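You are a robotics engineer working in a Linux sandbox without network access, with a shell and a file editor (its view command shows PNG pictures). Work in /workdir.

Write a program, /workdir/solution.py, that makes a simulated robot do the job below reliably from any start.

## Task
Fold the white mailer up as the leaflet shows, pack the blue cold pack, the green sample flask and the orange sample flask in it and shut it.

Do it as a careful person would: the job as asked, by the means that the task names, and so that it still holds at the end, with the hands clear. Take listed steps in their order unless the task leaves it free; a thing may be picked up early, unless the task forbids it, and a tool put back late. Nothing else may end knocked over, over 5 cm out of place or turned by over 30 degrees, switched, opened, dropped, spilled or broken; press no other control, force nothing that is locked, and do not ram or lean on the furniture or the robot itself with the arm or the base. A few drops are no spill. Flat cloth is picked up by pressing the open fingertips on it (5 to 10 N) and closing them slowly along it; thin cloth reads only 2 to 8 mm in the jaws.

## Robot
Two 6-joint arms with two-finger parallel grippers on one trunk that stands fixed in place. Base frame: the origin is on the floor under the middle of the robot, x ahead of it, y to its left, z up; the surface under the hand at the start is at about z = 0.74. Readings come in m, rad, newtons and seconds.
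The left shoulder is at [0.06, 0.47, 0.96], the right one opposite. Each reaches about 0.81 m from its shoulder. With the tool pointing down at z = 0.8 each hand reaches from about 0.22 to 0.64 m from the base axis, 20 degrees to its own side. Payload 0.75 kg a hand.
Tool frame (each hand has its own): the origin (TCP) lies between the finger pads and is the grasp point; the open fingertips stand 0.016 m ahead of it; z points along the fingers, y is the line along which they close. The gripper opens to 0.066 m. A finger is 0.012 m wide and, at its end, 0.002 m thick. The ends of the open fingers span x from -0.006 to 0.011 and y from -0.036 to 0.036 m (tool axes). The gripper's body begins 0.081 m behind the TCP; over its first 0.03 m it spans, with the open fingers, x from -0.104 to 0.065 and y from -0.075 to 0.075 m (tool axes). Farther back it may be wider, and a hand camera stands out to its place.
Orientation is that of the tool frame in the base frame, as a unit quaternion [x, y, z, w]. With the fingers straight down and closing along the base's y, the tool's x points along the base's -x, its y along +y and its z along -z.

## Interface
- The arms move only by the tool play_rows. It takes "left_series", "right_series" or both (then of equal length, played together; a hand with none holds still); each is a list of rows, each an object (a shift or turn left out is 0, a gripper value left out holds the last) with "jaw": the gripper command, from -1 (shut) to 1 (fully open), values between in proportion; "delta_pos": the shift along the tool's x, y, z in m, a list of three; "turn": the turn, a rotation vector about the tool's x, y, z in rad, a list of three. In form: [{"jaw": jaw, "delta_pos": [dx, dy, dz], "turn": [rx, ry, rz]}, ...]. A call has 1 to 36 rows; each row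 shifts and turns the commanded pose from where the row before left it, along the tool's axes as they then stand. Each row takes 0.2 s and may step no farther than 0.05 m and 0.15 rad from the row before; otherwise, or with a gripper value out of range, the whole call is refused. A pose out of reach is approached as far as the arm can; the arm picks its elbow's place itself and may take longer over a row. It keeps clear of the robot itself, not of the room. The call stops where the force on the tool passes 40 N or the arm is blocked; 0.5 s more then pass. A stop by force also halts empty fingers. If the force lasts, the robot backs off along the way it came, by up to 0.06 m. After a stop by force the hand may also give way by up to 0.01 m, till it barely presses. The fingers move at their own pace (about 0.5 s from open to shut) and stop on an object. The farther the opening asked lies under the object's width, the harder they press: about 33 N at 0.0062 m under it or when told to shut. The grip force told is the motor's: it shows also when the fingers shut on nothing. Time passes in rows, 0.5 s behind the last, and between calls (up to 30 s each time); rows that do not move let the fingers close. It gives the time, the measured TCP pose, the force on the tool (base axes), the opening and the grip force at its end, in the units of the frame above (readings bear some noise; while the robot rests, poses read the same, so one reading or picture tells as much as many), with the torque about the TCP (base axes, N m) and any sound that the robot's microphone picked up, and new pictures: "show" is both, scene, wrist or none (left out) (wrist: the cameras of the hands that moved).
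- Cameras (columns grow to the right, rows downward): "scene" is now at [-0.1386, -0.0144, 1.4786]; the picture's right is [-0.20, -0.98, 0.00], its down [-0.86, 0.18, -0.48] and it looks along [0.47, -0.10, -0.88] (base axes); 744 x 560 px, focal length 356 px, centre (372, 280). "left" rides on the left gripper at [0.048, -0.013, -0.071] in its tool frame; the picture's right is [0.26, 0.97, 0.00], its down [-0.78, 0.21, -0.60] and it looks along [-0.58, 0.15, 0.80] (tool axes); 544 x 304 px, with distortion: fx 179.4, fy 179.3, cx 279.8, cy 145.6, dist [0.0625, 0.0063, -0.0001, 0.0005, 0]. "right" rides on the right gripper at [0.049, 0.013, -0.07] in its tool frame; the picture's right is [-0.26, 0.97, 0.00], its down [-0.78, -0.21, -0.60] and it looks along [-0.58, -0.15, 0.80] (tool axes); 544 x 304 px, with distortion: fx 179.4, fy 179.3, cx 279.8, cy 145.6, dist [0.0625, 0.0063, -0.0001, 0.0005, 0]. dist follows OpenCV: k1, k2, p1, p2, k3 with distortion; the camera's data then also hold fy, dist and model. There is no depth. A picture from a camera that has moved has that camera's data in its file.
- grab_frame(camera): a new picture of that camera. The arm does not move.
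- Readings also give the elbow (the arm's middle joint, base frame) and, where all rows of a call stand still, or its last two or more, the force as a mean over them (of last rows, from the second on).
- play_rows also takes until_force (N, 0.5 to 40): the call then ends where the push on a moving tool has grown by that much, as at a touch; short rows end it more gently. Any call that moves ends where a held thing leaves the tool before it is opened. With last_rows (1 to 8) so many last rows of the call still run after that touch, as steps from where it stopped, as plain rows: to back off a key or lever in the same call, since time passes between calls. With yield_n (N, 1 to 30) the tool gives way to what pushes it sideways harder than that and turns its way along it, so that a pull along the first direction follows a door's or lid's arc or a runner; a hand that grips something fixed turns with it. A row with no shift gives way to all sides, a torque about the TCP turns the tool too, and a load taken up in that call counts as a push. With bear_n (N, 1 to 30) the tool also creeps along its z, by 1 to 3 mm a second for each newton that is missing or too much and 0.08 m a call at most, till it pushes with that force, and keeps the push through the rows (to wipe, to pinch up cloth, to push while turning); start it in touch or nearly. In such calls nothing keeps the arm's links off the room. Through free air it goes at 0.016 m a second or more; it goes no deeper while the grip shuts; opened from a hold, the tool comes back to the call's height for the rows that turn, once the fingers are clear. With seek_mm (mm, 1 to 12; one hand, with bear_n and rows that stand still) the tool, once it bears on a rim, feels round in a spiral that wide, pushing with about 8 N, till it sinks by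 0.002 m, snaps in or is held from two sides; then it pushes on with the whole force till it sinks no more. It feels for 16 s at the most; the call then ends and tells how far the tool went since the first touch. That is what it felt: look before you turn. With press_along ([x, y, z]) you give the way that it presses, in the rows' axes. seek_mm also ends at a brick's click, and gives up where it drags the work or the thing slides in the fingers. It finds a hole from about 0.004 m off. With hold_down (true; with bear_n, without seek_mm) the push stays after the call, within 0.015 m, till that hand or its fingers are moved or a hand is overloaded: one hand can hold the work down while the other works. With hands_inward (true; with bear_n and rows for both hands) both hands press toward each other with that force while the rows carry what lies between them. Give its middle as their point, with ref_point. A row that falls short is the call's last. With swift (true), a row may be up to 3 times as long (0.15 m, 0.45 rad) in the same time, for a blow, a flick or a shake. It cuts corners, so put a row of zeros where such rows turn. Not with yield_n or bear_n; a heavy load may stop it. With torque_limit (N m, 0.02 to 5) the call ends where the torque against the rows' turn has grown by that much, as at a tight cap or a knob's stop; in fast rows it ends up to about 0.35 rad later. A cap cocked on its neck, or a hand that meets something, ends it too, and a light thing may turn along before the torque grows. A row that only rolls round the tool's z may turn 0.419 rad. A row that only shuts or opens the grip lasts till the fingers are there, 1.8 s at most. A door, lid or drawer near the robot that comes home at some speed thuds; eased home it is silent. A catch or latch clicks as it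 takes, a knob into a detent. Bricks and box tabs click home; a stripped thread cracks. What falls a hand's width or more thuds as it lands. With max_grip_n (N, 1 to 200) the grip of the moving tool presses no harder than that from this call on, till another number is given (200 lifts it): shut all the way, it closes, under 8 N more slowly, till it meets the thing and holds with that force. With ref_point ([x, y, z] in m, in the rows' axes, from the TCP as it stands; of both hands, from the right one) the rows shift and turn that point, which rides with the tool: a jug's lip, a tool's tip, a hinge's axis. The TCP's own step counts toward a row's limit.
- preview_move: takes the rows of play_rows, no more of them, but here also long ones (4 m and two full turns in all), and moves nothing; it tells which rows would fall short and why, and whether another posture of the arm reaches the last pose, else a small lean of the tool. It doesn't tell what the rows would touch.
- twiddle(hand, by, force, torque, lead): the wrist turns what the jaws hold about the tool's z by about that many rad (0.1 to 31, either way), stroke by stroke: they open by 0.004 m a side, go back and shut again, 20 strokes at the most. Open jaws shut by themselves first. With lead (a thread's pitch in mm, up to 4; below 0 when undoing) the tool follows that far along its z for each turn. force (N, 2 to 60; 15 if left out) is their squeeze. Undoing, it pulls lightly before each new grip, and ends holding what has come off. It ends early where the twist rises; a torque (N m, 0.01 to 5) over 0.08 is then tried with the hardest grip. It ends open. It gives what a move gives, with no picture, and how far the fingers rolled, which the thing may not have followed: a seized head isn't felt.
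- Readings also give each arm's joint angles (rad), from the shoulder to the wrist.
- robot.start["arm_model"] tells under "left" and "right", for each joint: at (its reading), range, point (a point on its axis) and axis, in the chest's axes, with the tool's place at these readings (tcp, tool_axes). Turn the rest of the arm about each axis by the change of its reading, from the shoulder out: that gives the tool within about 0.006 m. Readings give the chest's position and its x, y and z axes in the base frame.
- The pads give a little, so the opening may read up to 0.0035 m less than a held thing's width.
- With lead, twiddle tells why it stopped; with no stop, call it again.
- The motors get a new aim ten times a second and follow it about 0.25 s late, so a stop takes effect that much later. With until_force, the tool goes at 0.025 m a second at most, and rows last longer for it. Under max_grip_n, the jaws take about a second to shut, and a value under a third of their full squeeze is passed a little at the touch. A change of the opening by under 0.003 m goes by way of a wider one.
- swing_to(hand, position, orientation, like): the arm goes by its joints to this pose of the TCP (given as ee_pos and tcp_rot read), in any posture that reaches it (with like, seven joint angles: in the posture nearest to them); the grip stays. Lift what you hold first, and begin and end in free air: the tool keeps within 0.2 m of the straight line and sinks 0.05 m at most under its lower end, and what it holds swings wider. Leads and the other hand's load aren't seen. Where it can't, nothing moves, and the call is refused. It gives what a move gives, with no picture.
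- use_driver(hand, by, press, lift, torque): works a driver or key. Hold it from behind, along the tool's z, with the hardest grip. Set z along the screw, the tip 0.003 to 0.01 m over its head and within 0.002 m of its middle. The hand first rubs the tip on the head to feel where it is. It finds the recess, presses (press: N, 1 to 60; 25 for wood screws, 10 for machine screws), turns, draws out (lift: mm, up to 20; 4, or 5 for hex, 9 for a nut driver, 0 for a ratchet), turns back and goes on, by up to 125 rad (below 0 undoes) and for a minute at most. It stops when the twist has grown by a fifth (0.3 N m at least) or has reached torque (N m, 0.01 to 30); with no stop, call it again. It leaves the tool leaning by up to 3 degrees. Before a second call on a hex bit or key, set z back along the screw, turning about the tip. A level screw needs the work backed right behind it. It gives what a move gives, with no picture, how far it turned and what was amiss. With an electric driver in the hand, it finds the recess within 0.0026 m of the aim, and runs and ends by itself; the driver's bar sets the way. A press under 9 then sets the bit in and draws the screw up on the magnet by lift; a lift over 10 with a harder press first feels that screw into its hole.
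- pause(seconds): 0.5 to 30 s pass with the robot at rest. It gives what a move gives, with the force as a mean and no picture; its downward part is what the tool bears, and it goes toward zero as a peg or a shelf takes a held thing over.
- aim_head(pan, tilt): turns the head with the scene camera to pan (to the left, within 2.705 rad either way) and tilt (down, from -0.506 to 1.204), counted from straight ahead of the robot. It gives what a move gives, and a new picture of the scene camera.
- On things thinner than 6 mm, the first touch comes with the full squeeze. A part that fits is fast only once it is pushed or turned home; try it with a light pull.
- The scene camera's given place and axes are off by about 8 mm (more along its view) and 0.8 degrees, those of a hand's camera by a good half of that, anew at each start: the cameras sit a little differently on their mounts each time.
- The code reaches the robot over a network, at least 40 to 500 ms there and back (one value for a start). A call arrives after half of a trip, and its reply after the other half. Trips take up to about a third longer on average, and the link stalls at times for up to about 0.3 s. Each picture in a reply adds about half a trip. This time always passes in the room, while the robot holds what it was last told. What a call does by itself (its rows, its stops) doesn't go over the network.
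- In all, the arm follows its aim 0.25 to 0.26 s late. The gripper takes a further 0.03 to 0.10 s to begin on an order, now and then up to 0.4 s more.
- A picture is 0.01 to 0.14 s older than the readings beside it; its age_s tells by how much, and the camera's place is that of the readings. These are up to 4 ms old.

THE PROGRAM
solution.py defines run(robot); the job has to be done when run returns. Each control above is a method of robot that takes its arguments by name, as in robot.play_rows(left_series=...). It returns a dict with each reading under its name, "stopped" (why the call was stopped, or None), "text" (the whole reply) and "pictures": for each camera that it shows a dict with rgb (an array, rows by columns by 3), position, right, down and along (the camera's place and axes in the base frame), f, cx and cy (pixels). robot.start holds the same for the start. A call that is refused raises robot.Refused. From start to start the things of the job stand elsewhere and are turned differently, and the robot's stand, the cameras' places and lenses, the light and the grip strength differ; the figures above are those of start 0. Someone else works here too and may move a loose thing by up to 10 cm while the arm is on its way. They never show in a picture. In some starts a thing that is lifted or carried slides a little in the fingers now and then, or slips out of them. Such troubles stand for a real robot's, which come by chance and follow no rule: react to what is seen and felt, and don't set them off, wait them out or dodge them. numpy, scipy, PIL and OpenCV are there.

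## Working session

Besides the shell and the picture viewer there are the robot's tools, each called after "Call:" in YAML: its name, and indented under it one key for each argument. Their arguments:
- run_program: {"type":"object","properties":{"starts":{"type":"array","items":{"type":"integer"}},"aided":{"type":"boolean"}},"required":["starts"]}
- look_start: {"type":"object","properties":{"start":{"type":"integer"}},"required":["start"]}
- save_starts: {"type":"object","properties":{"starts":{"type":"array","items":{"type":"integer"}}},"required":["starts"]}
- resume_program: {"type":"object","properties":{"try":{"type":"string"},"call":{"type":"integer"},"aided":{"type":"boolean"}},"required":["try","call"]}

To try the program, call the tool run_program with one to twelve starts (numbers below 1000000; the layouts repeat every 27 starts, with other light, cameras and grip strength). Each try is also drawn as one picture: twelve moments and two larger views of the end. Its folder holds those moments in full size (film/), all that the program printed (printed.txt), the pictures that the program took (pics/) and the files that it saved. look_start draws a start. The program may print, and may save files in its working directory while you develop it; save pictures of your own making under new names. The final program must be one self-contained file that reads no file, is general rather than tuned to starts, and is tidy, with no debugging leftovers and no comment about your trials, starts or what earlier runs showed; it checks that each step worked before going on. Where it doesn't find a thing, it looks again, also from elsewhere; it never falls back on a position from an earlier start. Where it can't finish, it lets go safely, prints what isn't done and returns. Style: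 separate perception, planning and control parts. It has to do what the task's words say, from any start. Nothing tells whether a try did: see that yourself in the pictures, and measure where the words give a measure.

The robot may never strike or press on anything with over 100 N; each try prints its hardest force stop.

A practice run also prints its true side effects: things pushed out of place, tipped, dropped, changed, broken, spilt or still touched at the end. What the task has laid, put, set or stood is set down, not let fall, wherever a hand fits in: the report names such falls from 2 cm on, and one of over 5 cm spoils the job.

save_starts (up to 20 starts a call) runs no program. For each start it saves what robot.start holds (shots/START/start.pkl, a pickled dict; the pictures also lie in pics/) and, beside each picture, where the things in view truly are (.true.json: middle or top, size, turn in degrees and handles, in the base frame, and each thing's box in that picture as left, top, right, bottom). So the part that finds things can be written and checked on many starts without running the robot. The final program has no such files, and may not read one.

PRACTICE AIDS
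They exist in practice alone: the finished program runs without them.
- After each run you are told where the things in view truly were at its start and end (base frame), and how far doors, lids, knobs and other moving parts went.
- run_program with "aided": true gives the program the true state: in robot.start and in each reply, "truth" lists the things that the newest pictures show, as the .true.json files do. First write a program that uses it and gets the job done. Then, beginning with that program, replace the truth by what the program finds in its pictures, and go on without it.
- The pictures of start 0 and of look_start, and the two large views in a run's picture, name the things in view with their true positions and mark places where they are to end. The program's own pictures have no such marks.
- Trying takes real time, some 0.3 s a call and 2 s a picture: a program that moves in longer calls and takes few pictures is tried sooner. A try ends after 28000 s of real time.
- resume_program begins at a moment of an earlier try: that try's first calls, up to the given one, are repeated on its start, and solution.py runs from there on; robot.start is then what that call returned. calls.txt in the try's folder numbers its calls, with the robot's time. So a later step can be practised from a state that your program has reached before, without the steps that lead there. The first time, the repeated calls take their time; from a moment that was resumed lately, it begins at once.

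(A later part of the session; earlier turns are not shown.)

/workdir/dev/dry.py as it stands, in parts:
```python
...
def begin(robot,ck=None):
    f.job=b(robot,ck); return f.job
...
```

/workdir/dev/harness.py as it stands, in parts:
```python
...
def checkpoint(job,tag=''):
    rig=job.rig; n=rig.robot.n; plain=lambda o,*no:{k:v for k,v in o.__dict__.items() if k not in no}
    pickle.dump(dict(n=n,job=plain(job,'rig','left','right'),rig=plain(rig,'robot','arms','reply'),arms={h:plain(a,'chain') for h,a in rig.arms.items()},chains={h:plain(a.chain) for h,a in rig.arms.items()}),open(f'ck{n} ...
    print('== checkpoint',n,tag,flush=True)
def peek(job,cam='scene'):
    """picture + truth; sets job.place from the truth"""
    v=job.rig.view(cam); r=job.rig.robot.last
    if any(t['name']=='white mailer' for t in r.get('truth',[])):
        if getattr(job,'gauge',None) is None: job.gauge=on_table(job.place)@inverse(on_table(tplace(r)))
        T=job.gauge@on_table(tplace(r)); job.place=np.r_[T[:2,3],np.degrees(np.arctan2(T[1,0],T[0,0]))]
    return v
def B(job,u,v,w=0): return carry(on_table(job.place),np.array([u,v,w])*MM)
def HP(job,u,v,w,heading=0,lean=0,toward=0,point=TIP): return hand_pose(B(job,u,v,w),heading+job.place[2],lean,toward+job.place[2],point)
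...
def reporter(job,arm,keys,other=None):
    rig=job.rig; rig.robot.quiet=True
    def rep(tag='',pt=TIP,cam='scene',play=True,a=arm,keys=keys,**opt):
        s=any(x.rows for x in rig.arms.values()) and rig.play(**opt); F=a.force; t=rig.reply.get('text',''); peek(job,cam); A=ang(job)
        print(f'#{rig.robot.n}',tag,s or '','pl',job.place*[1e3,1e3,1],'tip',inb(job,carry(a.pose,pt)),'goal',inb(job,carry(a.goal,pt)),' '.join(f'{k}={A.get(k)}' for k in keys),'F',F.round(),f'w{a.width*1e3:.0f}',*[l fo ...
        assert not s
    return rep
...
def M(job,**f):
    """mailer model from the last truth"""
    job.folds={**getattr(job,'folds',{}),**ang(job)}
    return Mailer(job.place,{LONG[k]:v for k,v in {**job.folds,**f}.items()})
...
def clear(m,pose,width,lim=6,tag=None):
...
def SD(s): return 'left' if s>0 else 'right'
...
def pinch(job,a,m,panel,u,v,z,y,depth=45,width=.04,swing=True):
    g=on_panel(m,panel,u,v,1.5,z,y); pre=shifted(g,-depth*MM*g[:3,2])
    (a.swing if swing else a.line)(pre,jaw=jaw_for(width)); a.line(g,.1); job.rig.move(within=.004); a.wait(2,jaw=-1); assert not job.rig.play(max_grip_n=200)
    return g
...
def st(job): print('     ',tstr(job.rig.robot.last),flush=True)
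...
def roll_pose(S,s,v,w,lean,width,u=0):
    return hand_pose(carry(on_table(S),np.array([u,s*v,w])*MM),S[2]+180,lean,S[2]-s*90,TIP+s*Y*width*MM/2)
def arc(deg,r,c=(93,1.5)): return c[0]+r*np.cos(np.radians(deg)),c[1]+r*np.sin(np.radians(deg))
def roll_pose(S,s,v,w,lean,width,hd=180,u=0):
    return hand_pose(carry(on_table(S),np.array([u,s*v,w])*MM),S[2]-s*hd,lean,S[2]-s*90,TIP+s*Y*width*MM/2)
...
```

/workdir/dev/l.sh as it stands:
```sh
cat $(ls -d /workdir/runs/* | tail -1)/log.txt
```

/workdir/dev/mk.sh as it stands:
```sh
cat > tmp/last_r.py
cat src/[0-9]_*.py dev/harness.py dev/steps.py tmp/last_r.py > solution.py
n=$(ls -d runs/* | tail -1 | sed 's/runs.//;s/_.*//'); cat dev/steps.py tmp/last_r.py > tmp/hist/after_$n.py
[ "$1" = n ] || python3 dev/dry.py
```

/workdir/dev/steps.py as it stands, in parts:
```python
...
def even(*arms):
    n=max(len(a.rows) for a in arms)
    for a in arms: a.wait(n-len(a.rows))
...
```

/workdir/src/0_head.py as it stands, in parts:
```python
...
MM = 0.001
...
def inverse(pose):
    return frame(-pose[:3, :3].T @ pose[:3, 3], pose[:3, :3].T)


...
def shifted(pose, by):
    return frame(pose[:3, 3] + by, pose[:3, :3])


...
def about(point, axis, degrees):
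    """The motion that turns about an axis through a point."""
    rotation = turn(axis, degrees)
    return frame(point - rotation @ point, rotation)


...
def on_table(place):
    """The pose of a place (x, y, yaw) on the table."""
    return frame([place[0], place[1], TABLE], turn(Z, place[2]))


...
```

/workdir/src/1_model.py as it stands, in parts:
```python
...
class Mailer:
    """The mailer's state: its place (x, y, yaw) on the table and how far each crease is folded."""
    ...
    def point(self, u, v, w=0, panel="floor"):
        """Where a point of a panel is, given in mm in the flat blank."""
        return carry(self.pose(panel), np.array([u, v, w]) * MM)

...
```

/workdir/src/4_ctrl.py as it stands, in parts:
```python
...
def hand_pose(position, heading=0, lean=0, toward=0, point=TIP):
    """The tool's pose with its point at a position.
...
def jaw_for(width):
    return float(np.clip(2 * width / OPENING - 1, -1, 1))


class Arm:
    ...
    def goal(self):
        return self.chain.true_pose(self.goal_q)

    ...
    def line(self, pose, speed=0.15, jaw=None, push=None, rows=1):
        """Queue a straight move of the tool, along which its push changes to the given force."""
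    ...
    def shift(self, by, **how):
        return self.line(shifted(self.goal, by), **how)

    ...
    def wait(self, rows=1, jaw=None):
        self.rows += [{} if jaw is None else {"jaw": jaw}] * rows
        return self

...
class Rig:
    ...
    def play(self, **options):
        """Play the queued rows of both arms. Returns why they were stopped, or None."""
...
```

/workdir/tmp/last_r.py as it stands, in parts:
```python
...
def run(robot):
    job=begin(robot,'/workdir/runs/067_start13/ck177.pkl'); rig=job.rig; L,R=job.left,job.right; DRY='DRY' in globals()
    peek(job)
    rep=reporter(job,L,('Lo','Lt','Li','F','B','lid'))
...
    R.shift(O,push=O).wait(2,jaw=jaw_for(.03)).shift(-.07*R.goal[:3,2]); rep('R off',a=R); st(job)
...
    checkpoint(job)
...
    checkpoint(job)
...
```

Call:
resume_program:
  try: "067_start13"
  call: 177
  aided: true

```text
start 13: the program crashed; ended at 263 s after 25 calls; force stops 0; side effects: sample box left side is still touched; sample box left inner is still touched; sample box lid is still touched; picture: runs/069_start13/film.png
truly, at the start (base frame, m): white mailer middle [0.295, -0.243, 0.741], turned -92.0 degrees; blue cold pack middle [0.355, 0.093, 0.748], turned 11.0 degrees; white mailer inside top [0.299, -0.243, 0.743], turned -92.0 degrees; green sample flask middle [0.508, -0.024, 0.749], turned -65.0 degrees; orange sample flask middle [0.545, -0.453, 0.749], turned -124.0 degrees; white mailer right back ear middle [0.386, -0.362, 0.741], turned to 0.0 degrees (shut 90.0, open 0.0); white mailer right lid wing middle [0.482, -0.359, 0.741], turned to 0.0 degrees (shut 90.0, open 0.0); white mailer left inner wall middle [0.303, -0.031, 0.741], turned to 0.0 degrees (shut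 90.0, open 0.0); white mailer left wall top middle [0.301, -0.071, 0.741], turned to 0.0 degrees (shut 90.0, open 0.0); white mailer left outer wall middle [0.3, -0.112, 0.741], turned to -0.0 degrees (shut 90.0, open 0.0); white mailer right wall top middle [0.289, -0.414, 0.741], turned to 0.0 degrees (shut 90.0, open 0.0); white mailer right outer wall middle [0.291, -0.374, 0.741], turned to -0.0 degrees (shut 90.0, open 0.0); white mailer right inner wall middle [0.288, -0.455, 0.741], turned to 0.0 degrees (shut 90.0, open 0.0); white mailer back wall middle [0.392, -0.246, 0.741], turned to -0.0 degrees (shut 90.0, open 0.0); white mailer lid middle [0.487, -0.249, 0.741], turned to -0.0 degrees (shut 90.0, open 0.0); white mailer left front ear middle [0.204, -0.123, 0.741], turned to -0.0 degrees (shut 90.0, open 0.0)
truly, at the end (base frame, m): white mailer middle [0.3, -0.114, 0.742], turned -94.0 degrees; blue cold pack middle [0.315, 0.128, 0.748], turned 24.0 degrees; white mailer inside top [0.304, -0.115, 0.743], turned -94.0 degrees; orange sample flask middle [0.54, -0.388, 0.749], turned -125.0 degrees; white mailer left outer wall middle [0.306, -0.022, 0.779], turned to 90.4 degrees (shut 90.0, open 0.0); white mailer left inner wall middle [0.306, -0.03, 0.784], turned to 122.2 degrees (shut 90.0, open 0.0); white mailer left wall top middle [0.306, -0.025, 0.819], turned to 53.9 degrees (shut 90.0, open 0.0); white mailer right back ear middle [0.366, -0.233, 0.776], turned to -25.6 degrees (shut 90.0, open 0.0); white mailer back wall middle [0.363, -0.119, 0.779], turned to 83.5 degrees (shut 90.0, open 0.0); white mailer right lid wing middle [0.368, -0.23, 0.873], turned to -1.0 degrees (shut 90.0, open 0.0); white mailer lid middle [0.375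, -0.12, 0.873], turned to -1.8 degrees (shut 90.0, open 0.0); white mailer front wall middle [0.235, -0.11, 0.778], turned to 80.9 degrees (shut 90.0, open 0.0); white mailer right outer wall middle [0.291, -0.245, 0.742], turned to 0.0 degrees (shut 90.0, open 0.0); white mailer right wall top middle [0.288, -0.286, 0.742], turned to 0.1 degrees (shut 90.0, open 0.0); white mailer tuck flap middle [0.388, -0.121, 0.963], turned to 0.6 degrees (shut 90.0, open 0.0); white mailer right front ear middle [0.227, -0.226, 0.777], turned to 0.3 degrees (shut 90.0, open 0.0)
truly, parts that move: white mailer right back ear turns from 90 (shut) to 0 (open) degrees: 0 at the start, -25.6 to 0 on the way, -25.6 at the end; white mailer right lid wing turns from 90 (shut) to 0 (open) degrees: 0 at the start, -1 to 0 on the way, -1 at the end; white mailer left inner wall turns from 90 (shut) to 0 (open) degrees: 0 at the start, 0 to 128.9 on the way, 122.2 at the end; white mailer left wall top turns from 90 (shut) to 0 (open) degrees: 0 at the start, 0 to 60.8 on the way, 53.9 at the end; white mailer left outer wall turns from 90 (shut) to 0 (open) degrees: -0 at the start, -0 to 90.4 on the way, 90.4 at the end; white mailer right wall top turns from 90 (shut) to 0 (open) degrees: 0 at the start, 0 to 0.2 on the way, 0.1 at the end; white mailer right outer wall turns from 90 (shut) to 0 (open) degrees: -0 at the start, -0 to 0.6 on the way, 0 at the end; white mailer right inner wall turns from 90 (shut) to 0 (open) degrees: 0 at the start, 0 to 0 on the way, 0 at the end
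Traceback (most recent call last):
  File "solution.py", line 1117, in run
    L.wait(3,jaw=jaw_for(.009)).wait(3); rep('9',cam='left'); rep('x',a=R)
                                         ~~~^^^^^^^^^^^^^^^^
  File "solution.py", line 791, in rep
    assert not s
           ^^^^^
AssertionError
```

```bash
cd /workdir; sh dev/l.sh | cut -c1-220
```

```text
#178 t0 grab scene base [0.313, -0.128, 0.741] yaw -2 tilt 0 | F=90 B=81 LFe=89 LBe=89 Lo=87 Lt=25 Li=105 Ro=1 lid=-5 Lw=12 
#180 in  pl [ 316.6 -125.7   -1.4] tip [-4.8 79.4 49.8] goal [-7.6 80.5 45.1] Lo=88.8 Lt=21.7 Li=118.9 F=90.6 B=80.8 lid=-5.1 F [-6. 13.  2.] w32
#182 shut  pl [ 315.4 -124.7   -0.5] tip [-6.7 84.7 48.7] goal [-7.3 89.2 44. ] Lo=90.3 Lt=32.4 Li=128.1 F=90.6 B=80.9 lid=-5.1 F [-5. 10.  0.] w18
#184 press  pl [ 315.4 -124.7   -0.5] tip [-6.9 87.6 47.6] goal [-7.3 89.2 44. ] Lo=90.4 Lt=47.1 Li=124.9 F=90.6 B=81.0 lid=-5.1 F [ 3. -6. 14.] w13
#186 R off  pl [ 315.4 -124.7   -0.5] tip [-53.4 -72.  106.4] goal [-53.3 -70.2 108.7] Lo=90.4 Lt=59.2 Li=120.4 F=90.6 B=81.2 lid=-5.1 F [ 2.  2. -5.] w30
      base [0.31, -0.126, 0.741] yaw -1 tilt 0 | F=91 B=81 LFe=90 LBe=90 RBe=-26 Lo=90 Lt=59 Li=120 Ro=1 lid=-5 Rw=-1
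#188 behind  pl [ 315.4 -124.7   -0.5] tip [ 92.3 -45.1  52.7] goal [ 93.3 -45.   58.1] Lo=90.3 Lt=59.9 Li=119.7 F=90.6 B=81.4 lid=-5.1 F [-15.  -8.   2.] w0
   clear  rail/lid 7
== checkpoint 188 
#190 78  pl [ 315.4 -124.7   -0.5] tip [ 77.4 -48.2  56.2] goal [ 76.4 -45.   65.3] Lo=90.3 Lt=60.0 Li=119.7 F=90.5 B=81.5 lid=-1.7 F [17. 10. -6.] w0
   clear  rail/lid -1
#192 86  pl [ 315.4 -124.9   -0.5] tip [ 70.  -49.   57.8] goal [ 67.3 -44.8  67.1] Lo=90.3 Lt=60.1 Li=119.5 F=90.5 B=81.6 lid=2.4 F [16.  8. -6.] w0
   clear  f+/back -1; f-/back 1; rail/lid -1
#194 91  pl [ 312.8 -126.1   -2.2] tip [ 69.3 -47.7  59.1] goal [ 65.4 -41.9  67.6] Lo=90.3 Lt=60.3 Li=119.4 F=90.5 B=81.6 lid=3.1 F [17.  9. -6.] w0
   clear  f+/back -1; f+/lid 2; f-/back 0; rail/lid -1
#196 95  pl [ 308.2 -127.5   -4.5] tip [ 69.2 -46.4  59.5] goal [ 64.1 -40.9  67.6] Lo=90.3 Lt=60.4 Li=119.3 F=90.5 B=81.7 lid=3.2 F [15.  8. -1.] w0
   clear  f+/back -1; f+/lid 2; f-/back 0; rail/lid -1
#198 press  pl [ 308.  -127.5   -4.5] tip [-7.3 90.1 44.9] goal [-6.3 91.8 44. ] Lo=90.3 Lt=60.8 Li=118.9 F=90.4 B=81.8 lid=3.0 F [ 4. -8. 20.] w9
#200 11  pl [ 304.4 -114.5   -4.9] tip [-9.6 88.5 21. ] goal [-2.4 79.1 44. ] Lo=90.3 Lt=55.9 Li=121.2 F=80.7 B=83.1 lid=-1.8 F [ 2. -2.  6.] w12
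#202 9 stopped in row 4 (left hand): the held thing left the tool; the commanded pose is now the measured one pl [ 305.2 -112.5   -4.2] tip [-9.1 86.  20.4] goal [-9.1 86.  20.4] Lo=90.3 Lt=52.5 Li=121.8 F=80.9 B=83.5 li
```

```bash
cd /workdir; cat > tmp/r.py <<'EOF'
def pB(S,t): return hand_pose(Mailer(S,{'back':t}).point(59+64,-55,-2,'back'),S[2]+60,56,S[2]+155)
def run(robot):
    job=begin(robot,'/workdir/runs/067_start13/ck177.pkl'); rig=job.rig; L,R=job.left,job.right; DRY='DRY' in globals()
    peek(job)
    rep=reporter(job,L,('Lo','Lt','Li','F','B','lid'))
    L.line(roll_pose(job.place,1,64,50,3,34,u=-12),.05,jaw=jaw_for(.034)); rep('in')
    L.line(HP(job,-12,91,50,180,0,0),rows=5,jaw=-1); rep('shut',max_grip_n=200)
    L.wait(2,jaw=-1); rep('light',max_grip_n=4)
    R.shift(O,push=O).wait(2,jaw=jaw_for(.03)).shift(-.07*R.goal[:3,2]); rep('R off',a=R); st(job)
    R.line(HP(job,0,-240,130,90,15,90),jaw=-1).line(HP(job,130,-230,100,70,40,130)).line(shifted(pB(job.place,62),.02*X)); rep('behind',a=R); clear(M(job),R.pose,0,8,tag='')
    checkpoint(job)
    for t in (80,88,93):
        R.line(pB(job.place,t),.05); rep(t,a=R); clear(M(job),R.pose,0,3,tag='')
    checkpoint(job)
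    for g,w in ((4,42),(10,36),(20,32),(200,28)):
        L.line(HP(job,-12,91,w,180,0,0),rows=4,jaw=-1).wait(2); rep(f'down {g}',max_grip_n=g)
    rep('x',cam='left')
EOF
sh dev/mk.sh < tmp/r.py; cat tmp/dry/log.txt | grep clear
```

```text
dry ok, sim s 21
   clear  
   clear  f+/back -1; f+/lid 2; f-/back 0; rail/lid -1; rail/right wing 2
   clear  f+/back -1; f+/lid -1; f+/right wing 1; f-/back -1; f-/lid 1; rail/lid -1; rail/flap 3; rail/right wing -0; cube/right wing 3
   clear  f+/back -1; f+/lid -1; f+/right wing -1; f-/back -1; f-/lid -1; rail/lid -1; rail/flap -0; rail/right wing -1; cube/right wing -0
```

Call:
resume_program:
  try: "067_start13"
  call: 177
  aided: true

```text
start 13: the program ran to its end; ended at 266 s after 26 calls; force stops 0; side effects: sample box back is still touched; sample box left side is still touched; sample box left inner is still touched; picture: runs/070_start13/film.png
truly, at the start (base frame, m): white mailer middle [0.295, -0.243, 0.741], turned -92.0 degrees; blue cold pack middle [0.355, 0.093, 0.748], turned 11.0 degrees; white mailer inside top [0.299, -0.243, 0.743], turned -92.0 degrees; green sample flask middle [0.508, -0.024, 0.749], turned -65.0 degrees; orange sample flask middle [0.545, -0.453, 0.749], turned -124.0 degrees; white mailer right back ear middle [0.386, -0.362, 0.741], turned to 0.0 degrees (shut 90.0, open 0.0); white mailer right lid wing middle [0.482, -0.359, 0.741], turned to 0.0 degrees (shut 90.0, open 0.0); white mailer left inner wall middle [0.303, -0.031, 0.741], turned to 0.0 degrees (shut 90.0, open 0.0); white mailer left wall top middle [0.301, -0.071, 0.741], turned to 0.0 degrees (shut 90.0, open 0.0); white mailer left outer wall middle [0.3, -0.112,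 0.741], turned to -0.0 degrees (shut 90.0, open 0.0); white mailer right wall top middle [0.289, -0.414, 0.741], turned to 0.0 degrees (shut 90.0, open 0.0); white mailer right outer wall middle [0.291, -0.374, 0.741], turned to -0.0 degrees (shut 90.0, open 0.0); white mailer right inner wall middle [0.288, -0.455, 0.741], turned to 0.0 degrees (shut 90.0, open 0.0); white mailer back wall middle [0.392, -0.246, 0.741], turned to -0.0 degrees (shut 90.0, open 0.0); white mailer lid middle [0.487, -0.249, 0.741], turned to -0.0 degrees (shut 90.0, open 0.0); white mailer left front ear middle [0.204, -0.123, 0.741], turned to -0.0 degrees (shut 90.0, open 0.0)
truly, at the end (base frame, m): white mailer middle [0.296, -0.127, 0.741], turned -98.0 degrees; blue cold pack middle [0.315, 0.128, 0.748], turned 24.0 degrees; white mailer inside top [0.3, -0.128, 0.743], turned -98.0 degrees; green sample flask middle [0.509, -0.021, 0.749], turned -63.0 degrees; orange sample flask middle [0.54, -0.388, 0.749], turned -125.0 degrees; white mailer left wall top middle [0.308, -0.038, 0.818], turned to 59.9 degrees (shut 90.0, open 0.0); white mailer left inner wall middle [0.308, -0.041, 0.783], turned to 119.7 degrees (shut 90.0, open 0.0); white mailer left outer wall middle [0.309, -0.035, 0.779], turned to 90.3 degrees (shut 90.0, open 0.0); white mailer back wall middle [0.36, -0.136, 0.779], turned to 81.6 degrees (shut 90.0, open 0.0); white mailer right back ear middle [0.356, -0.25, 0.776], turned to -25.5 degrees (shut 90.0, open 0.0); white mailer lid middle [0.379, -0.138, 0.872], turned to -5.2 degrees (shut 90.0, open 0.0); white mailer right lid wing middle [0.365, -0.248, 0.871], turned to -1.0 degrees (shut 90.0, open 0.0); white mailer front wall middle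 [0.234, -0.119, 0.779], turned to 84.4 degrees (shut 90.0, open 0.0); white mailer right outer wall middle [0.279, -0.257, 0.742], turned to -0.0 degrees (shut 90.0, open 0.0); white mailer tuck flap middle [0.4, -0.141, 0.96], turned to 0.6 degrees (shut 90.0, open 0.0); white mailer right wall top middle [0.273, -0.298, 0.742], turned to 0.2 degrees (shut 90.0, open 0.0)
truly, parts that move: white mailer right back ear turns from 90 (shut) to 0 (open) degrees: 0 at the start, -25.5 to 0 on the way, -25.5 at the end; white mailer right lid wing turns from 90 (shut) to 0 (open) degrees: 0 at the start, -1 to 0 on the way, -1 at the end; white mailer left inner wall turns from 90 (shut) to 0 (open) degrees: 0 at the start, 0 to 126.4 on the way, 119.7 at the end; white mailer left wall top turns from 90 (shut) to 0 (open) degrees: 0 at the start, 0 to 59.9 on the way, 59.9 at the end; white mailer left outer wall turns from 90 (shut) to 0 (open) degrees: -0 at the start, -0 to 90.4 on the way, 90.3 at the end; white mailer right wall top turns from 90 (shut) to 0 (open) degrees: 0 at the start, 0 to 0.2 on the way, 0.2 at the end; white mailer right outer wall turns from 90 (shut) to 0 (open) degrees: -0 at the start, -0 to 0.6 on the way, -0 at the end; white mailer right inner wall turns from 90 (shut) to 0 (open) degrees: 0 at the start, 0 to 0 on the way, 0 at the end
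```

```bash
cd /workdir; sh dev/l.sh | cut -c1-220
```

```text
#178 t0 grab scene base [0.313, -0.128, 0.741] yaw -2 tilt 0 | F=90 B=81 LFe=89 LBe=89 Lo=87 Lt=25 Li=105 Ro=1 lid=-5 Lw=12 
#180 in  pl [ 316.6 -125.7   -1.4] tip [-8.7 79.8 52.3] goal [-9.6 80.5 49.1] Lo=87.7 Lt=20.7 Li=113.4 F=90.7 B=80.8 lid=-5.1 F [-6. 12.  1.] w32
#182 shut  pl [ 315.4 -124.7   -0.5] tip [-9.5 87.9 52.8] goal [-9.3 90.2 50. ] Lo=90.4 Lt=45.8 Li=125.6 F=90.6 B=81.0 lid=-5.1 F [ 0. -1. -2.] w11
#184 light  pl [ 315.4 -124.7   -0.5] tip [-9.7 88.6 52.8] goal [-9.3 90.2 50. ] Lo=90.3 Lt=51.5 Li=122.1 F=90.6 B=81.1 lid=-5.1 F [-1.  2. -1.] w11
#186 R off  pl [ 315.4 -123.3   -0.6] tip [-52.7 -72.6 106.7] goal [-53.1 -71.8 108.7] Lo=90.3 Lt=51.9 Li=121.7 F=84.7 B=81.1 lid=-5.2 F [ 3.  3. -4.] w30
      base [0.31, -0.125, 0.742] yaw -1 tilt 0 | F=85 B=81 LFe=90 LBe=90 RBe=-26 Lo=90 Lt=52 Li=122 lid=-5 Rw=-1
#188 behind  pl [ 315.4 -123.3   -0.6] tip [109.6 -56.1  51.1] goal [112.1 -54.8  56.4] Lo=90.3 Lt=52.0 Li=121.7 F=84.6 B=81.2 lid=-5.2 F [-15.  -6.   4.] w0
   clear  
== checkpoint 188 
#190 80  pl [ 315.2 -123.3   -0.9] tip [ 73.6 -56.8  56.9] goal [ 74.  -54.7  63.9] Lo=90.3 Lt=52.0 Li=121.7 F=84.5 B=81.2 lid=-5.2 F [13.  5. -6.] w0
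   clear  f+/back 1; f-/back 2; rail/lid 2
#192 88  pl [ 310.4 -123.9   -3.1] tip [ 72.2 -55.2  58.6] goal [ 71.6 -51.6  65.3] Lo=90.3 Lt=52.5 Li=121.6 F=84.5 B=81.2 lid=-5.2 F [14.  5. -7.] w0
   clear  f+/back -1; f-/back 1; rail/lid 0
#194 93  pl [ 302.  -124.7   -7.5] tip [ 72.7 -50.7  59.5] goal [ 71.4 -48.4  65.6] Lo=90.3 Lt=53.8 Li=121.5 F=84.5 B=81.3 lid=-5.2 F [12.  5. -6.] w0
   clear  f+/back -0; f-/back 1; rail/lid 1
== checkpoint 194 
#196 down 4  pl [ 301.8 -125.1   -7.6] tip [-9.  88.9 51.6] goal [-12.1  91.4  42. ] Lo=90.3 Lt=54.7 Li=120.7 F=84.4 B=81.3 lid=-5.2 F [  6. -10.   2.] w10
#198 down 10  pl [ 301.8 -125.3   -7.7] tip [-9.  89.1 50.3] goal [-12.1  91.2  36. ] Lo=90.3 Lt=57.9 Li=120.3 F=84.4 B=81.4 lid=-5.2 F [ 0.  1. 13.] w9
#200 down 20  pl [ 301.8 -125.5   -7.6] tip [-9.1 89.4 47.3] goal [-12.   91.2  32. ] Lo=90.3 Lt=59.8 Li=119.8 F=84.4 B=81.5 lid=-5.2 F [-0.  3. 15.] w8
#202 down 200  pl [ 301.8 -125.5   -7.6] tip [-8.9 89.2 47.2] goal [-12.  91.  28.] Lo=90.3 Lt=59.9 Li=119.7 F=84.4 B=81.5 lid=-5.2 F [-5. 11. 18.] w8
#203 x  pl [ 301.8 -125.5   -7.6] tip [-8.9 89.2 47.2] goal [-12.  91.  28.] Lo=90.3 Lt=59.9 Li=119.7 F=84.4 B=81.6 lid=-5.2 F [-5. 11. 18.] w8
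```

```bash
cd /workdir
cat >> dev/steps.py <<'EOF'
def nudge(job,a,s,top=28):
    rep=reporter(job,a,('F','B','lid',SD(s)[0].upper()+'w',SD(s)[0].upper()+'Be')); pl=job.place.copy()
    def at(b,l,v=62,off=6): return hand_pose(Mailer(pl,{'back':b,'lid':l}).point(134+102,s*v,-off,'lid'),pl[2]-s*115,58,pl[2]-s*115)
    a.line(HP(job,60,s*200,190,-s*110,50,-s*110),jaw=-1).line(at(68,-5,190)).line(at(68,-5)); rep('behind'); clear(M(job),a.pose,0,8,tag='')
    a.line(at(80,0),.08).line(at(91,0),.08).line(at(91,top/2),.08).line(at(91,top),.08); rep('bent'); clear(M(job),a.pose,0,3,tag='')
    a.line(at(91,0),.08).line(at(80,0)).line(at(80,0,190)); rep('nudged'); st(job)
def do_roll(job,a,s,b,slide=None,u=-14):
    k=SD(s)[0].upper(); rep=reporter(job,a,(k+'o',k+'t',k+'i',k+'Fe',k+'Be','F','B','lid')); DRY='DRY' in globals()
    def go(*pts,speed=.08,tag=None):
        for v,w,lean,width,hd in pts: a.line(roll_pose(job.place,s,v,w,lean,width,hd,u),speed,jaw=jaw_for(width*MM))
        rep(tag or (round(v),round(w))); clear(M(job),a.pose,a.width,3,tag='')
    lean=lambda d: b.line(about(B(job,-59,0,1.5),on_table(job.place)[:3,1],d)@b.goal,rows=3)
    if slide is not None: lean(-6)
    go((275,130,42,0,95),(262,12,48,0,90),speed=.15)
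    go((232,14,48,0,90),(222,26,46,0,90))
    go((200,42,42,0,90))
    go((*arc(30,100),42,0,105))
    go((*arc(50,100),38,0,130))
    go((*arc(70,100),32,0,155))
    if slide is not None:
        lean(6); rig=job.rig; rig.play(); peek(job)
        T=on_table(slide)@inverse(on_table(job.place)); F=b.push; b.shift(O,push=F*.4); a.wait(1); a.line(T@a.goal,.06); b.line(T@b.goal,.06); even(a,b); b.shift(O,push=F)
        if DRY: job.place=slide
        rep('slid'); st(job)
    checkpoint(job)
    go((*arc(88,102),26,20,175)); go((*arc(102,104),20,45,180))
    for p in ((50,100,16,62),(39,84,16,64),(41,62,14,60),(50,45,8,48)): go((*p,180))
EOF
cat > tmp/r.py <<'EOF'
def run(robot):
    job=begin(robot,'/workdir/runs/066_start13/ck132.pkl'); rig=job.rig; L,R=job.left,job.right; DRY='DRY' in globals()
    peek(job)
    nudge(job,L,1); checkpoint(job)
    do_roll(job,L,1,R,np.array([.305,-.125,0])); checkpoint(job)
    rep=reporter(job,L,('Lo','Lt','Li','F','B','lid'))
    L.line(roll_pose(job.place,1,64,50,3,34,u=-14),.05,jaw=jaw_for(.034)); rep('in')
    L.line(HP(job,-14,91,50,180,0,0),rows=5,jaw=-1); rep('shut',max_grip_n=200); st(job)
    for g,w in ((10,42),(10,36),(20,30)):
        L.line(HP(job,-14,91,w,180,0,0),rows=4,jaw=-1).wait(2); rep(f'down {g}',max_grip_n=g)
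EOF
sh dev/mk.sh < tmp/r.py; grep -A8 press runs/064_start13/log.txt | cut -c1-200 | head -40
```

```text
  ! singular/limit left call 134 [0.7, 1.17, 0.4, 1.0, 1.27, -1.39]
    ~~~~~^^^^^^^^^
  File "solution.py", line 1106, in nudge
    a.line(HP(job,60,s*200,190,-s*110,50,-s*110),jaw=-1).line(at(68,-5,190)).line(at(68,-5)); rep('behind'); clear(M(job),a.pose,0,8,tag='')
    ~~~~~~~~~~~~~~~~~~~~~~~~~~~~~~~~~~~~~~~~~~~~~~~~~~~~~~~~~~~~~~~~~~~~~~~~~~~~~^^^^^^^^^^^
  File "solution.py", line 557, in line
    raise Trouble(f"the {self.hand} hand cannot reach {pose[:3, 3].round(3)}")
sol.Trouble: the left hand cannot reach [ 0.5 -0.1  0.9]

#71 press -15  pl [ 292.6 -206.9   -3.1] tip [ 12.8 -17.9  41.8] goal [ 14.4 -14.5  44.9] Li=39.5 B=139.3 lid=0.7 LBe=-5.6 RBe=-5.5 F [ 7. -2.  8.] w0
     est 143.4977953570992
#73 press -29  pl [ 289.8 -206.3   -3.7] tip [ 10.9 -18.4  37.3] goal [ 17.3 -14.7  44.9] Li=40.0 B=144.7 lid=0.8 LBe=-16.0 RBe=-16.0 F [11. -2. 14.] w0
     est 148.05023534809914
#75 press -38  pl [ 286.  -206.3   -4.6] tip [  7.5 -17.7  33.8] goal [ 21.4 -14.1  44.9] Li=40.3 B=148.5 lid=0.9 LBe=-26.7 RBe=-26.7 F [11. -2. 18.] w0
     est 152.54822057147084
#77 press -44  pl [ 286.  -206.3   -4.6] tip [  5.9 -17.9  31.2] goal [ 21.4 -14.1  44.9] Li=40.3 B=151.2 lid=-2.7 LBe=-36.4 RBe=-36.4 F [12. -2. 20.] w0
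     est 155.4250444300838
#79 press -48  pl [ 284.2 -206.3   -5. ] tip [  4.6 -17.9  27.7] goal [ 23.3 -13.8  44.9] Li=40.5 B=154.8 lid=-9.5 LBe=-50.5 RBe=-50.5 F [14. -1. 18.] w0
     est 158.96665111906816
#81 press -54  pl [ 280.  -206.3   -5.8] tip [  2.4 -18.2  23. ] goal [ 27.6 -13.1  44.9] Li=40.7 B=159.9 lid=-19.7 LBe=-67.9 RBe=-67.9 F [14.  0. 15.] w0
     est 163.89290011581963
#83 rest  pl [ 283.6 -208.2   -4.8] tip [ 75.  -15.5  60.3] goal [ 75.4 -14.8  64.3] Li=40.7 B=92.3 lid=-4.7 LBe=-32.6 RBe=-32.6 F [-9. -4.  2.] w0
      base [0.278, -0.21, 0.742] yaw -5 tilt 1 | B=92 LFe=1 LBe=-33 RBe=-33 Lt=9 Li=41 lid=-5 Rw=-1 flap=1
== checkpoint 83 
#86 nose up  pl [ 341.1 -178.    -2.7] tip [-100.7  -67.8  146.3] goal [-101.2  -64.8  148.9] Li=37.1 F=1.0 B=92.6 lid=None F [ 0. -6.  1.] w66
      base [0.336, -0.18, 0.774] yaw -3 tilt 27 | F=1 B=93 LFe=1 LBe=-29 Lo=2 Lt=8 Li=37
#88 in  pl [ 343.1 -177.6   -2.2] tip [-65.9 -65.2  84.6] goal [-67.1 -63.   85.6] Li=37.7 F=1.5 B=92.5 lid=None F [-1. -2. -7.] w66
   clear in 
```

Call:
resume_program:
  try: "066_start13"
  call: 132
  aided: true

```text
start 13: the program crashed; ended at 182 s after 1 calls; force stops 0; side effects: sample box front is still touched; picture: runs/071_start13/film.png
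truly, at the start (base frame, m): white mailer middle [0.295, -0.243, 0.741], turned -92.0 degrees; blue cold pack middle [0.355, 0.093, 0.748], turned 11.0 degrees; white mailer inside top [0.299, -0.243, 0.743], turned -92.0 degrees; green sample flask middle [0.508, -0.024, 0.749], turned -65.0 degrees; orange sample flask middle [0.545, -0.453, 0.749], turned -124.0 degrees; white mailer right back ear middle [0.386, -0.362, 0.741], turned to 0.0 degrees (shut 90.0, open 0.0); white mailer right lid wing middle [0.482, -0.359, 0.741], turned to 0.0 degrees (shut 90.0, open 0.0); white mailer left inner wall middle [0.303, -0.031, 0.741], turned to 0.0 degrees (shut 90.0, open 0.0); white mailer left wall top middle [0.301, -0.071, 0.741], turned to 0.0 degrees (shut 90.0, open 0.0); white mailer left outer wall middle [0.3, -0.112, 0.741], turned to -0.0 degrees (shut 90.0, open 0.0); white mailer right wall top middle [0.289, -0.414, 0.741], turned to 0.0 degrees (shut 90.0, open 0.0); white mailer right outer wall middle [0.291, -0.374, 0.741], turned to -0.0 degrees (shut 90.0, open 0.0); white mailer right inner wall middle [0.288, -0.455, 0.741], turned to 0.0 degrees (shut 90.0, open 0.0); white mailer back wall middle [0.392, -0.246, 0.741], turned to -0.0 degrees (shut 90.0, open 0.0); white mailer lid middle [0.487, -0.249, 0.741], turned to -0.0 degrees (shut 90.0, open 0.0); white mailer left front ear middle [0.204, -0.123, 0.741], turned to -0.0 degrees (shut 90.0, open 0.0)
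truly, at the end (base frame, m): white mailer middle [0.325, -0.192, 0.741], turned -84.0 degrees; blue cold pack middle [0.355, 0.093, 0.748], turned 11.0 degrees; white mailer inside top [0.329, -0.192, 0.743], turned -84.0 degrees; green sample flask middle [0.509, -0.021, 0.749], turned -63.0 degrees; orange sample flask middle [0.54, -0.388, 0.749], turned -125.0 degrees; white mailer right front ear middle [0.279, -0.314, 0.778], turned to 0.4 degrees (shut 90.0, open 0.0); white mailer front wall middle [0.267, -0.198, 0.779], turned to 90.4 degrees (shut 90.0, open 0.0); white mailer left inner wall middle [0.303, 0.016, 0.755], turned to 20.5 degrees (shut 90.0, open 0.0); white mailer left wall top middle [0.307, -0.021, 0.742], turned to 0.1 degrees (shut 90.0, open 0.0); white mailer left back ear middle [0.355, -0.091, 0.782], turned to 73.3 degrees (shut 90.0, open 0.0); white mailer left outer wall middle [0.311, -0.062, 0.742], turned to 0.0 degrees (shut 90.0, open 0.0); white mailer left front ear middle [0.282, -0.098, 0.777], turned to 72.1 degrees (shut 90.0, open 0.0); white mailer right outer wall middle [0.339, -0.322, 0.742], turned to 0.1 degrees (shut 90.0, open 0.0); white mailer left lid wing middle [0.402, -0.073, 0.87], turned to -0.0 degrees (shut 90.0, open 0.0); white mailer right wall top middle [0.344, -0.363, 0.742], turned to -0.1 degrees (shut 90.0, open 0.0); white mailer back wall middle [0.391, -0.185, 0.779], turned to 79.3 degrees (shut 90.0, open 0.0)
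truly, parts that move: white mailer right back ear turns from 90 (shut) to 0 (open) degrees: 0 at the start, -30.5 to 0 on the way, -30.5 at the end; white mailer right lid wing turns from 90 (shut) to 0 (open) degrees: 0 at the start, 0 to 0 on the way, 0 at the end; white mailer left inner wall turns from 90 (shut) to 0 (open) degrees: 0 at the start, 0 to 20.6 on the way, 20.5 at the end; white mailer left wall top turns from 90 (shut) to 0 (open) degrees: 0 at the start, 0 to 0.1 on the way, 0.1 at the end; white mailer left outer wall turns from 90 (shut) to 0 (open) degrees: -0 at the start, -0 to 0.6 on the way, 0 at the end; white mailer right wall top turns from 90 (shut) to 0 (open) degrees: 0 at the start, -0.1 to 0 on the way, -0.1 at the end; white mailer right outer wall turns from 90 (shut) to 0 (open) degrees: -0 at the start, -0.1 to 0.1 on the way, 0.1 at the end; white mailer right inner wall turns from 90 (shut) to 0 (open) degrees: 0 at the start, 0 to 0 on the way, 0 at the end
Traceback (most recent call last):
  File "solution.py", line 1133, in run
    nudge(job,L,1); checkpoint(job)
    ~~~~~^^^^^^^^^
  File "solution.py", line 1106, in nudge
    a.line(HP(job,60,s*200,190,-s*110,50,-s*110),jaw=-1).line(at(68,-5,190)).line(at(68,-5)); rep('behind'); clear(M(job),a.pose,0,8,tag='')
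    ~~~~~~~~~~~~~~~~~~~~~~~~~~~~~~~~~~~~~~~~~~~~~~~~~~~~~~~~~~~~~~~~~~~~~~~~~~~~~^^^^^^^^^^^
  File "solution.py", line 557, in line
    raise Trouble(f"the {self.hand} hand cannot reach {pose[:3, 3].round(3)}")
<run_path>.Trouble: the left hand cannot reach [ 0.5 -0.1  0.9]
```

```bash
cd /workdir; sh dev/l.sh | cut -c1-220
```

```text
#133 t0 grab scene base [0.325, -0.192, 0.741] yaw 6 tilt 0 | F=90 B=79 LFe=72 LBe=73 Li=20 
```

```bash
cd /workdir; cut -c1-200 runs/064_start13/log.txt | tail -22; cut -c1-200 runs/066_start13/log.txt | grep -v clear
```

```text
#107 let go  pl [ 336.5 -191.2    3.8] tip [-59.3 -62.3  30.5] goal [-52.1 -43.4  43.5] Li=20.5 F=89.7 B=85.9 lid=None F [2. 2. 6.] w2
      base [0.331, -0.193, 0.741] yaw 4 tilt 0 | F=90 B=86 LBe=-25 RBe=-29 Li=20
== checkpoint 107 
#109 start  pl [ 336.5 -191.2    3.8] tip [-93.  118.2  29.3] goal [-92.9 116.9  27. ] LFe=-1.3 F=89.7 B=85.9 lid=None F [-3.  9.  3.] w0
#111 20  pl [ 336.7 -192.2    3.6] tip [-58.1 131.8  28.3] goal [-49.6 132.9  27. ] LFe=20.9 F=90.0 B=85.9 lid=None F [-8.  8.  3.] w0
   clear 20 f+/left front ear -1
#113 100  pl [ 336.7 -192.2    3.6] tip [-15.1  92.2  27.1] goal [-16.3  88.4  27. ] LFe=95.3 F=90.1 B=85.9 lid=None F [-5. 10.  4.] w0
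   clear 100 f+/left front ear 1; f-/left front ear 0
#115 143  pl [ 336.5 -192.2    3.8] tip [-23.7  63.4  27.2] goal [-29.1  59.7  27. ] LFe=133.8 F=90.0 B=85.9 lid=None F [-6. 13.  4.] w0
   clear 143 f+/left front ear 1; f-/left front ear -1
#117 rest  pl [ 336.3 -192.2    4.1] tip [-14.3 171.8  77.8] goal [-12.8 172.8  77. ] LFe=69.2 F=90.0 B=85.9 lid=None F [  5. -10.  -4.] w0
      base [0.331, -0.194, 0.741] yaw 4 tilt 0 | F=90 B=86 LFe=69 LBe=-25 Li=20
#119 start  pl [ 336.1 -192.2    4.1] tip [ 95.7 111.   28.5] goal [ 97.3 110.5  27. ] LBe=-22.8 F=90.0 B=86.0 lid=None F [-9. 10.  4.] w0
#121 20  pl [ 335.9 -192.2    4.1] tip [ 50.7 132.8  25.5] goal [ 49.4 132.1  27. ] LBe=16.9 F=90.1 B=93.0 lid=None F [ 8. -8. -8.] w0
   clear 20 f-/left back ear -1
#123 100  pl [ 335.5 -192.2    4.3] tip [20.1 96.4 26.9] goal [16.9 87.3 27. ] LBe=87.7 F=90.1 B=92.2 lid=None F [-2.  7.  7.] w0 left hand out of reach, approached as far as the arm can: row 6 (row 6
   clear 100 f+/left back ear 0; f-/left back ear -1
#125 143  pl [ 335.5 -192.2    4.3] tip [32.4 67.1 28.6] goal [30.1 58.5 27. ] LBe=137.7 F=90.1 B=83.9 lid=-4.6 F [-3. 13.  5.] w0
   clear 143 f+/left back ear 1; f-/left front ear -1; f-/left back ear 2; rail/left wing -1
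#127 rest  pl [ 335.5 -192.2    4.3] tip [17.2 87.3 25.9] goal [ 15.2 171.7  77. ] LBe=99.9 F=90.1 B=82.0 lid=None F [ 6. -9. -9.] w0 left hand out of reach, approached as far as the arm can: row 2 (r
      base [0.33, -0.194, 0.741] yaw 4 tilt 0 | F=90 B=82 LFe=69 LBe=100 Li=20
== checkpoint 127 
#108 t0 grab scene base [0.33, -0.192, 0.742] yaw 4 tilt 0 | F=90 B=86 LBe=-25 RBe=-30 Lo=1 Li=21 
#110 start  pl [ 335.1 -191.2    4.1] tip [-86.6 125.1  29.7] goal [-86.8 123.7  27. ] LFe=-1.3 F=90.0 B=86.2 lid=None F [-4. 10.  2.] w0
#112 90  pl [ 335.3 -192.     3.5] tip [-18.9  98.1  26.9] goal [-16.3  96.7  27. ] LFe=87.8 F=90.5 B=86.2 lid=None F [-7. 10.  3.] w0
#114 158  pl [ 334.5 -192.2    3.8] tip [-28.8  58.2  27.8] goal [-37.1  53.9  27. ] LFe=153.1 F=90.3 B=86.2 lid=None F [-4. 13.  4.] w0
#116 rest  pl [ 334.3 -192.2    4.1] tip [-11.3 164.3  66.4] goal [-10.6 165.2  67. ] LFe=79.9 F=90.3 B=86.2 lid=None F [  5. -10.  -4.] w0
      base [0.329, -0.194, 0.741] yaw 4 tilt 0 | F=90 B=86 LFe=80 LBe=-25 Li=20
#118 start  pl [ 334.3 -192.2    4.1] tip [ 95.4 111.9  28.8] goal [ 97.1 110.6  27. ] LBe=-24.0 F=90.3 B=86.3 lid=None F [-8.  9.  3.] w0
#120 20  pl [ 334.1 -192.     4.2] tip [ 51.  132.3  24.8] goal [ 49.5 131.8  27. ] LBe=16.7 F=90.3 B=93.3 lid=None F [ 8. -7. -6.] w0
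#122 98  pl [ 333.3 -191.5    4.6] tip [26.8 92.5 27.4] goal [17.5 87.9 27. ] LBe=93.7 F=90.6 B=92.3 lid=None F [-5. 11.  4.] w0
#124 rest  pl [ 333.1 -191.5    4.6] tip [ 21.9 176.3  67.2] goal [ 22.9 177.3  67. ] LBe=47.0 F=90.6 B=92.3 lid=None F [ 6. -7. -6.] w0
      base [0.328, -0.193, 0.741] yaw 5 tilt 0 | F=91 B=92 LFe=80 LBe=47 Li=20
#126 start  pl [ 333.1 -191.5    4.6] tip [ 44.5 133.8  43.4] goal [ 45.4 131.1  42. ] LBe=47.0 F=90.6 B=92.3 lid=None F [-4. 10.  2.] w0
#128 100  pl [ 333.1 -191.5    4.6] tip [22.1 90.8 33.7] goal [15.8 87.5 30. ] LBe=96.9 F=90.6 B=91.9 lid=-5.1 F [-3. 14.  5.] w0
#130 152  pl [ 333.5 -192.1    4.4] tip [31.7 56.2 30.6] goal [33.8 55.1 30. ] LBe=141.8 F=90.5 B=79.3 lid=-5.6 F [-7. 17.  3.] w0
#132 rest  pl [ 330.7 -190.3    6.1] tip [ 19.  161.5  75.1] goal [ 19.1 161.4  75.3] LBe=73.3 F=90.4 B=79.3 lid=None F [  4. -11.  -4.] w0
      base [0.325, -0.192, 0.741] yaw 6 tilt 0 | F=90 B=79 LFe=72 LBe=73 Li=20
== checkpoint 132 
#134 in  pl [ 331.1 -190.5    5.9] tip [ -2.4 207.   37. ] goal [ -1.1 207.   34.4] Lo=0.0 Lt=0.1 Li=20.5 LFe=72.1 LBe=73.3 F=90.5 B=79.3 F [-3.  5.  5.] w66
#136 shut  pl [ 331.1 -190.3    5.9] tip [ -2.3 203.5  38. ] goal [ -1.2 206.8  34.4] Lo=5.3 Lt=6.2 Li=31.9 LFe=72.1 LBe=73.2 F=90.5 B=79.4 F [-1.  3.  4.] w2
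#138 20  pl [ 330.9 -188.7    6.5] tip [ -1.9 191.7  65. ] goal [  0.9 190.6  69.4] Lo=17.1 Lt=8.0 Li=32.1 LFe=73.3 LBe=73.2 F=87.8 B=80.1 F [ 1. -2. -8.] w2
#140 40  pl [ 332.3 -187.7    6.3] tip [ -0.8 171.6  96.1] goal [ -1.4 168.3  97. ] Lo=33.0 Lt=6.4 Li=29.0 LFe=82.0 LBe=73.4 F=88.2 B=82.3 F [-5. 11.  0.] w2
#142 60  pl [ 332.5 -188.3    5.7] tip [ -1.5 148.6 115.5] goal [ -3.1 143.5 116.2] Lo=52.1 Lt=2.4 Li=20.8 LFe=86.3 LBe=81.0 F=89.2 B=82.3 F [-6. 15. -0.] w2
#144 85  pl [ 332.5 -189.3    5.7] tip [ -1.  111.  128.1] goal [ -2.7 107.3 127.5] Lo=78.5 Lt=-4.1 Li=7.8 LFe=88.7 LBe=87.1 F=89.7 B=81.8 F [-9. 19. -1.] w2
#146 off  pl [ 332.6 -189.6    5.5] tip [ -3.9 117.2 167.4] goal [ -3.2 115.5 171.8] Lo=None Lt=1.1 Li=20.6 LFe=85.0 LBe=74.3 F=89.8 B=81.7 F [ 0. -1. -5.] w30
      base [0.327, -0.191, 0.744] yaw 5 tilt 2 | F=90 B=82 LFe=85 LBe=74 RBe=-29 Lt=1 Li=21 Ro=2
#148 nudge  pl [ 334.5 -192.3    3.9] tip [ 33.9 131.3 140.9] goal [ 29.7 128.8 140. ] F=90.3 B=88.6 lid=None Lw=31.7 F [ 9. -9. -1.] w0
#150 nudged  pl [ 331.9 -191.1    5.4] tip [ 54.8 174.4 163.7] goal [ 57.2 172.1 165. ] F=90.2 B=88.1 lid=None Lw=12.0 F [ 6. -8. -3.] w0
      base [0.326, -0.193, 0.743] yaw 5 tilt 1 | F=90 B=88 LFe=80 RBe=-29 Lt=1 Li=20 Ro=1 Lw=12 Rw=-1
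== checkpoint 150 
#152 (205, 95)  pl [ 332.1 -191.1    5.4] tip [ -1.9 205.6  97.6] goal [ -0.5 205.   95. ] Lo=16.1 Lt=1.1 Li=20.5 LFe=None LBe=72.8 F=90.1 B=87.8 F [ 2. -0.  4.] w0
#154 (153, 87)  pl [ 332.3 -191.3    5.2] tip [ -1.4 154.1  87.8] goal [ -0.6 152.9  86.7] Lo=16.7 Lt=1.1 Li=20.5 LFe=80.4 LBe=72.8 F=90.0 B=87.7 F [-5.  9.  1.] w0
#156 (125, 99)  pl [ 332.3 -191.3    5.2] tip [ -1.2 126.5  98.9] goal [ -0.  124.5  98.5] Lo=17.0 Lt=1.1 Li=20.5 LFe=80.5 LBe=72.8 F=90.0 B=87.6 F [-6. 10.  1.] w0
#158 slid  pl [ 313.4 -123.7   -2.4] tip [-15.4 122.3  99.4] goal [-13.5 122.7  98.5] Lo=20.9 Lt=1.1 Li=20.5 LFe=80.0 LBe=73.3 F=89.2 B=85.8 F [ 5. -8. -4.] w0
      base [0.308, -0.125, 0.741] yaw -2 tilt 0 | F=89 B=86 LFe=80 LBe=73 Lo=21 Lt=1 Li=20 Ro=1 Lw=12
== checkpoint 158 
#160 (97, 103)  pl [ 313.4 -123.7   -2.4] tip [ -1.6 107.7  99.9] goal [ -0.9 105.5  99.1] Lo=20.9 Lt=1.1 Li=20.5 LFe=80.1 LBe=73.3 F=89.3 B=85.8 F [-6.  9.  0.] w20
#162 (71, 103)  pl [ 313.4 -123.7   -2.3] tip [-1.8 93.9 96.6] goal [ 0.  92.5 95.5] Lo=20.9 Lt=1.1 Li=20.5 LFe=80.2 LBe=73.3 F=89.3 B=None F [-6. 11.  1.] w45
#164 (50, 100)  pl [ 313.4 -123.7   -2.4] tip [-1.7 81.2 92.5] goal [-0.  79.8 91.5] Lo=20.9 Lt=1.1 Li=20.5 LFe=80.3 LBe=73.3 F=89.3 B=85.8 F [-7. 11.  0.] w62
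#166 (39, 84)  pl [ 313.4 -123.7   -2.4] tip [-0.8 71.3 76.6] goal [-0.  69.8 75.2] Lo=20.9 Lt=1.1 Li=20.5 LFe=80.4 LBe=73.3 F=89.4 B=85.8 F [-6. 12.  1.] w62
#168 (41, 62)  pl [ 313.4 -123.7   -2.4] tip [ 0.  71.6 56.1] goal [-0.  70.1 54.7] Lo=20.9 Lt=1.1 Li=20.5 LFe=None LBe=73.3 F=89.4 B=85.8 F [-5. 14.  0.] w60
#170 (50, 45)  pl [ 313.4 -123.7   -2.4] tip [-0.5 75.2 42.9] goal [-0.  73.8 41.7] Lo=23.7 Lt=1.1 Li=20.5 LFe=None LBe=73.3 F=89.5 B=85.6 F [-5. 13.  2.] w48
== checkpoint 170 
#172 in  pl [ 313.4 -123.7   -2.4] tip [-0.2 81.9 38.2] goal [-0.  81.  37.1] Lo=23.7 Lt=1.1 Li=20.5 F=89.6 B=85.6 F [-7. 15.  2.] w34
#174 shut  pl [ 313.4 -123.7   -2.4] tip [ 0.5 90.2 38.3] goal [ 0. 90. 38.] Lo=23.7 Lt=1.1 Li=20.5 F=89.6 B=85.6 F [-5. 11.  1.] w2
      base [0.308, -0.125, 0.741] yaw -2 tilt 0 | F=90 B=86 LBe=73 Lo=24 Lt=1 Li=20 Ro=1 lid=-5 Lw=12
#176 wait  pl [ 313.4 -123.7   -2.4] tip [ 0.6 90.9 38.2] goal [ 0. 90. 38.] Lo=23.7 Lt=1.0 Li=20.5 F=89.6 B=85.6 F [-6. 14.  0.] w2
#177 wait  pl [ 313.4 -123.7   -2.4] tip [ 0.6 90.9 38.2] goal [ 0. 90. 38.] Lo=23.7 Lt=1.0 Li=20.5 F=89.5 B=85.6 F [-6. 14.  0.] w2
```

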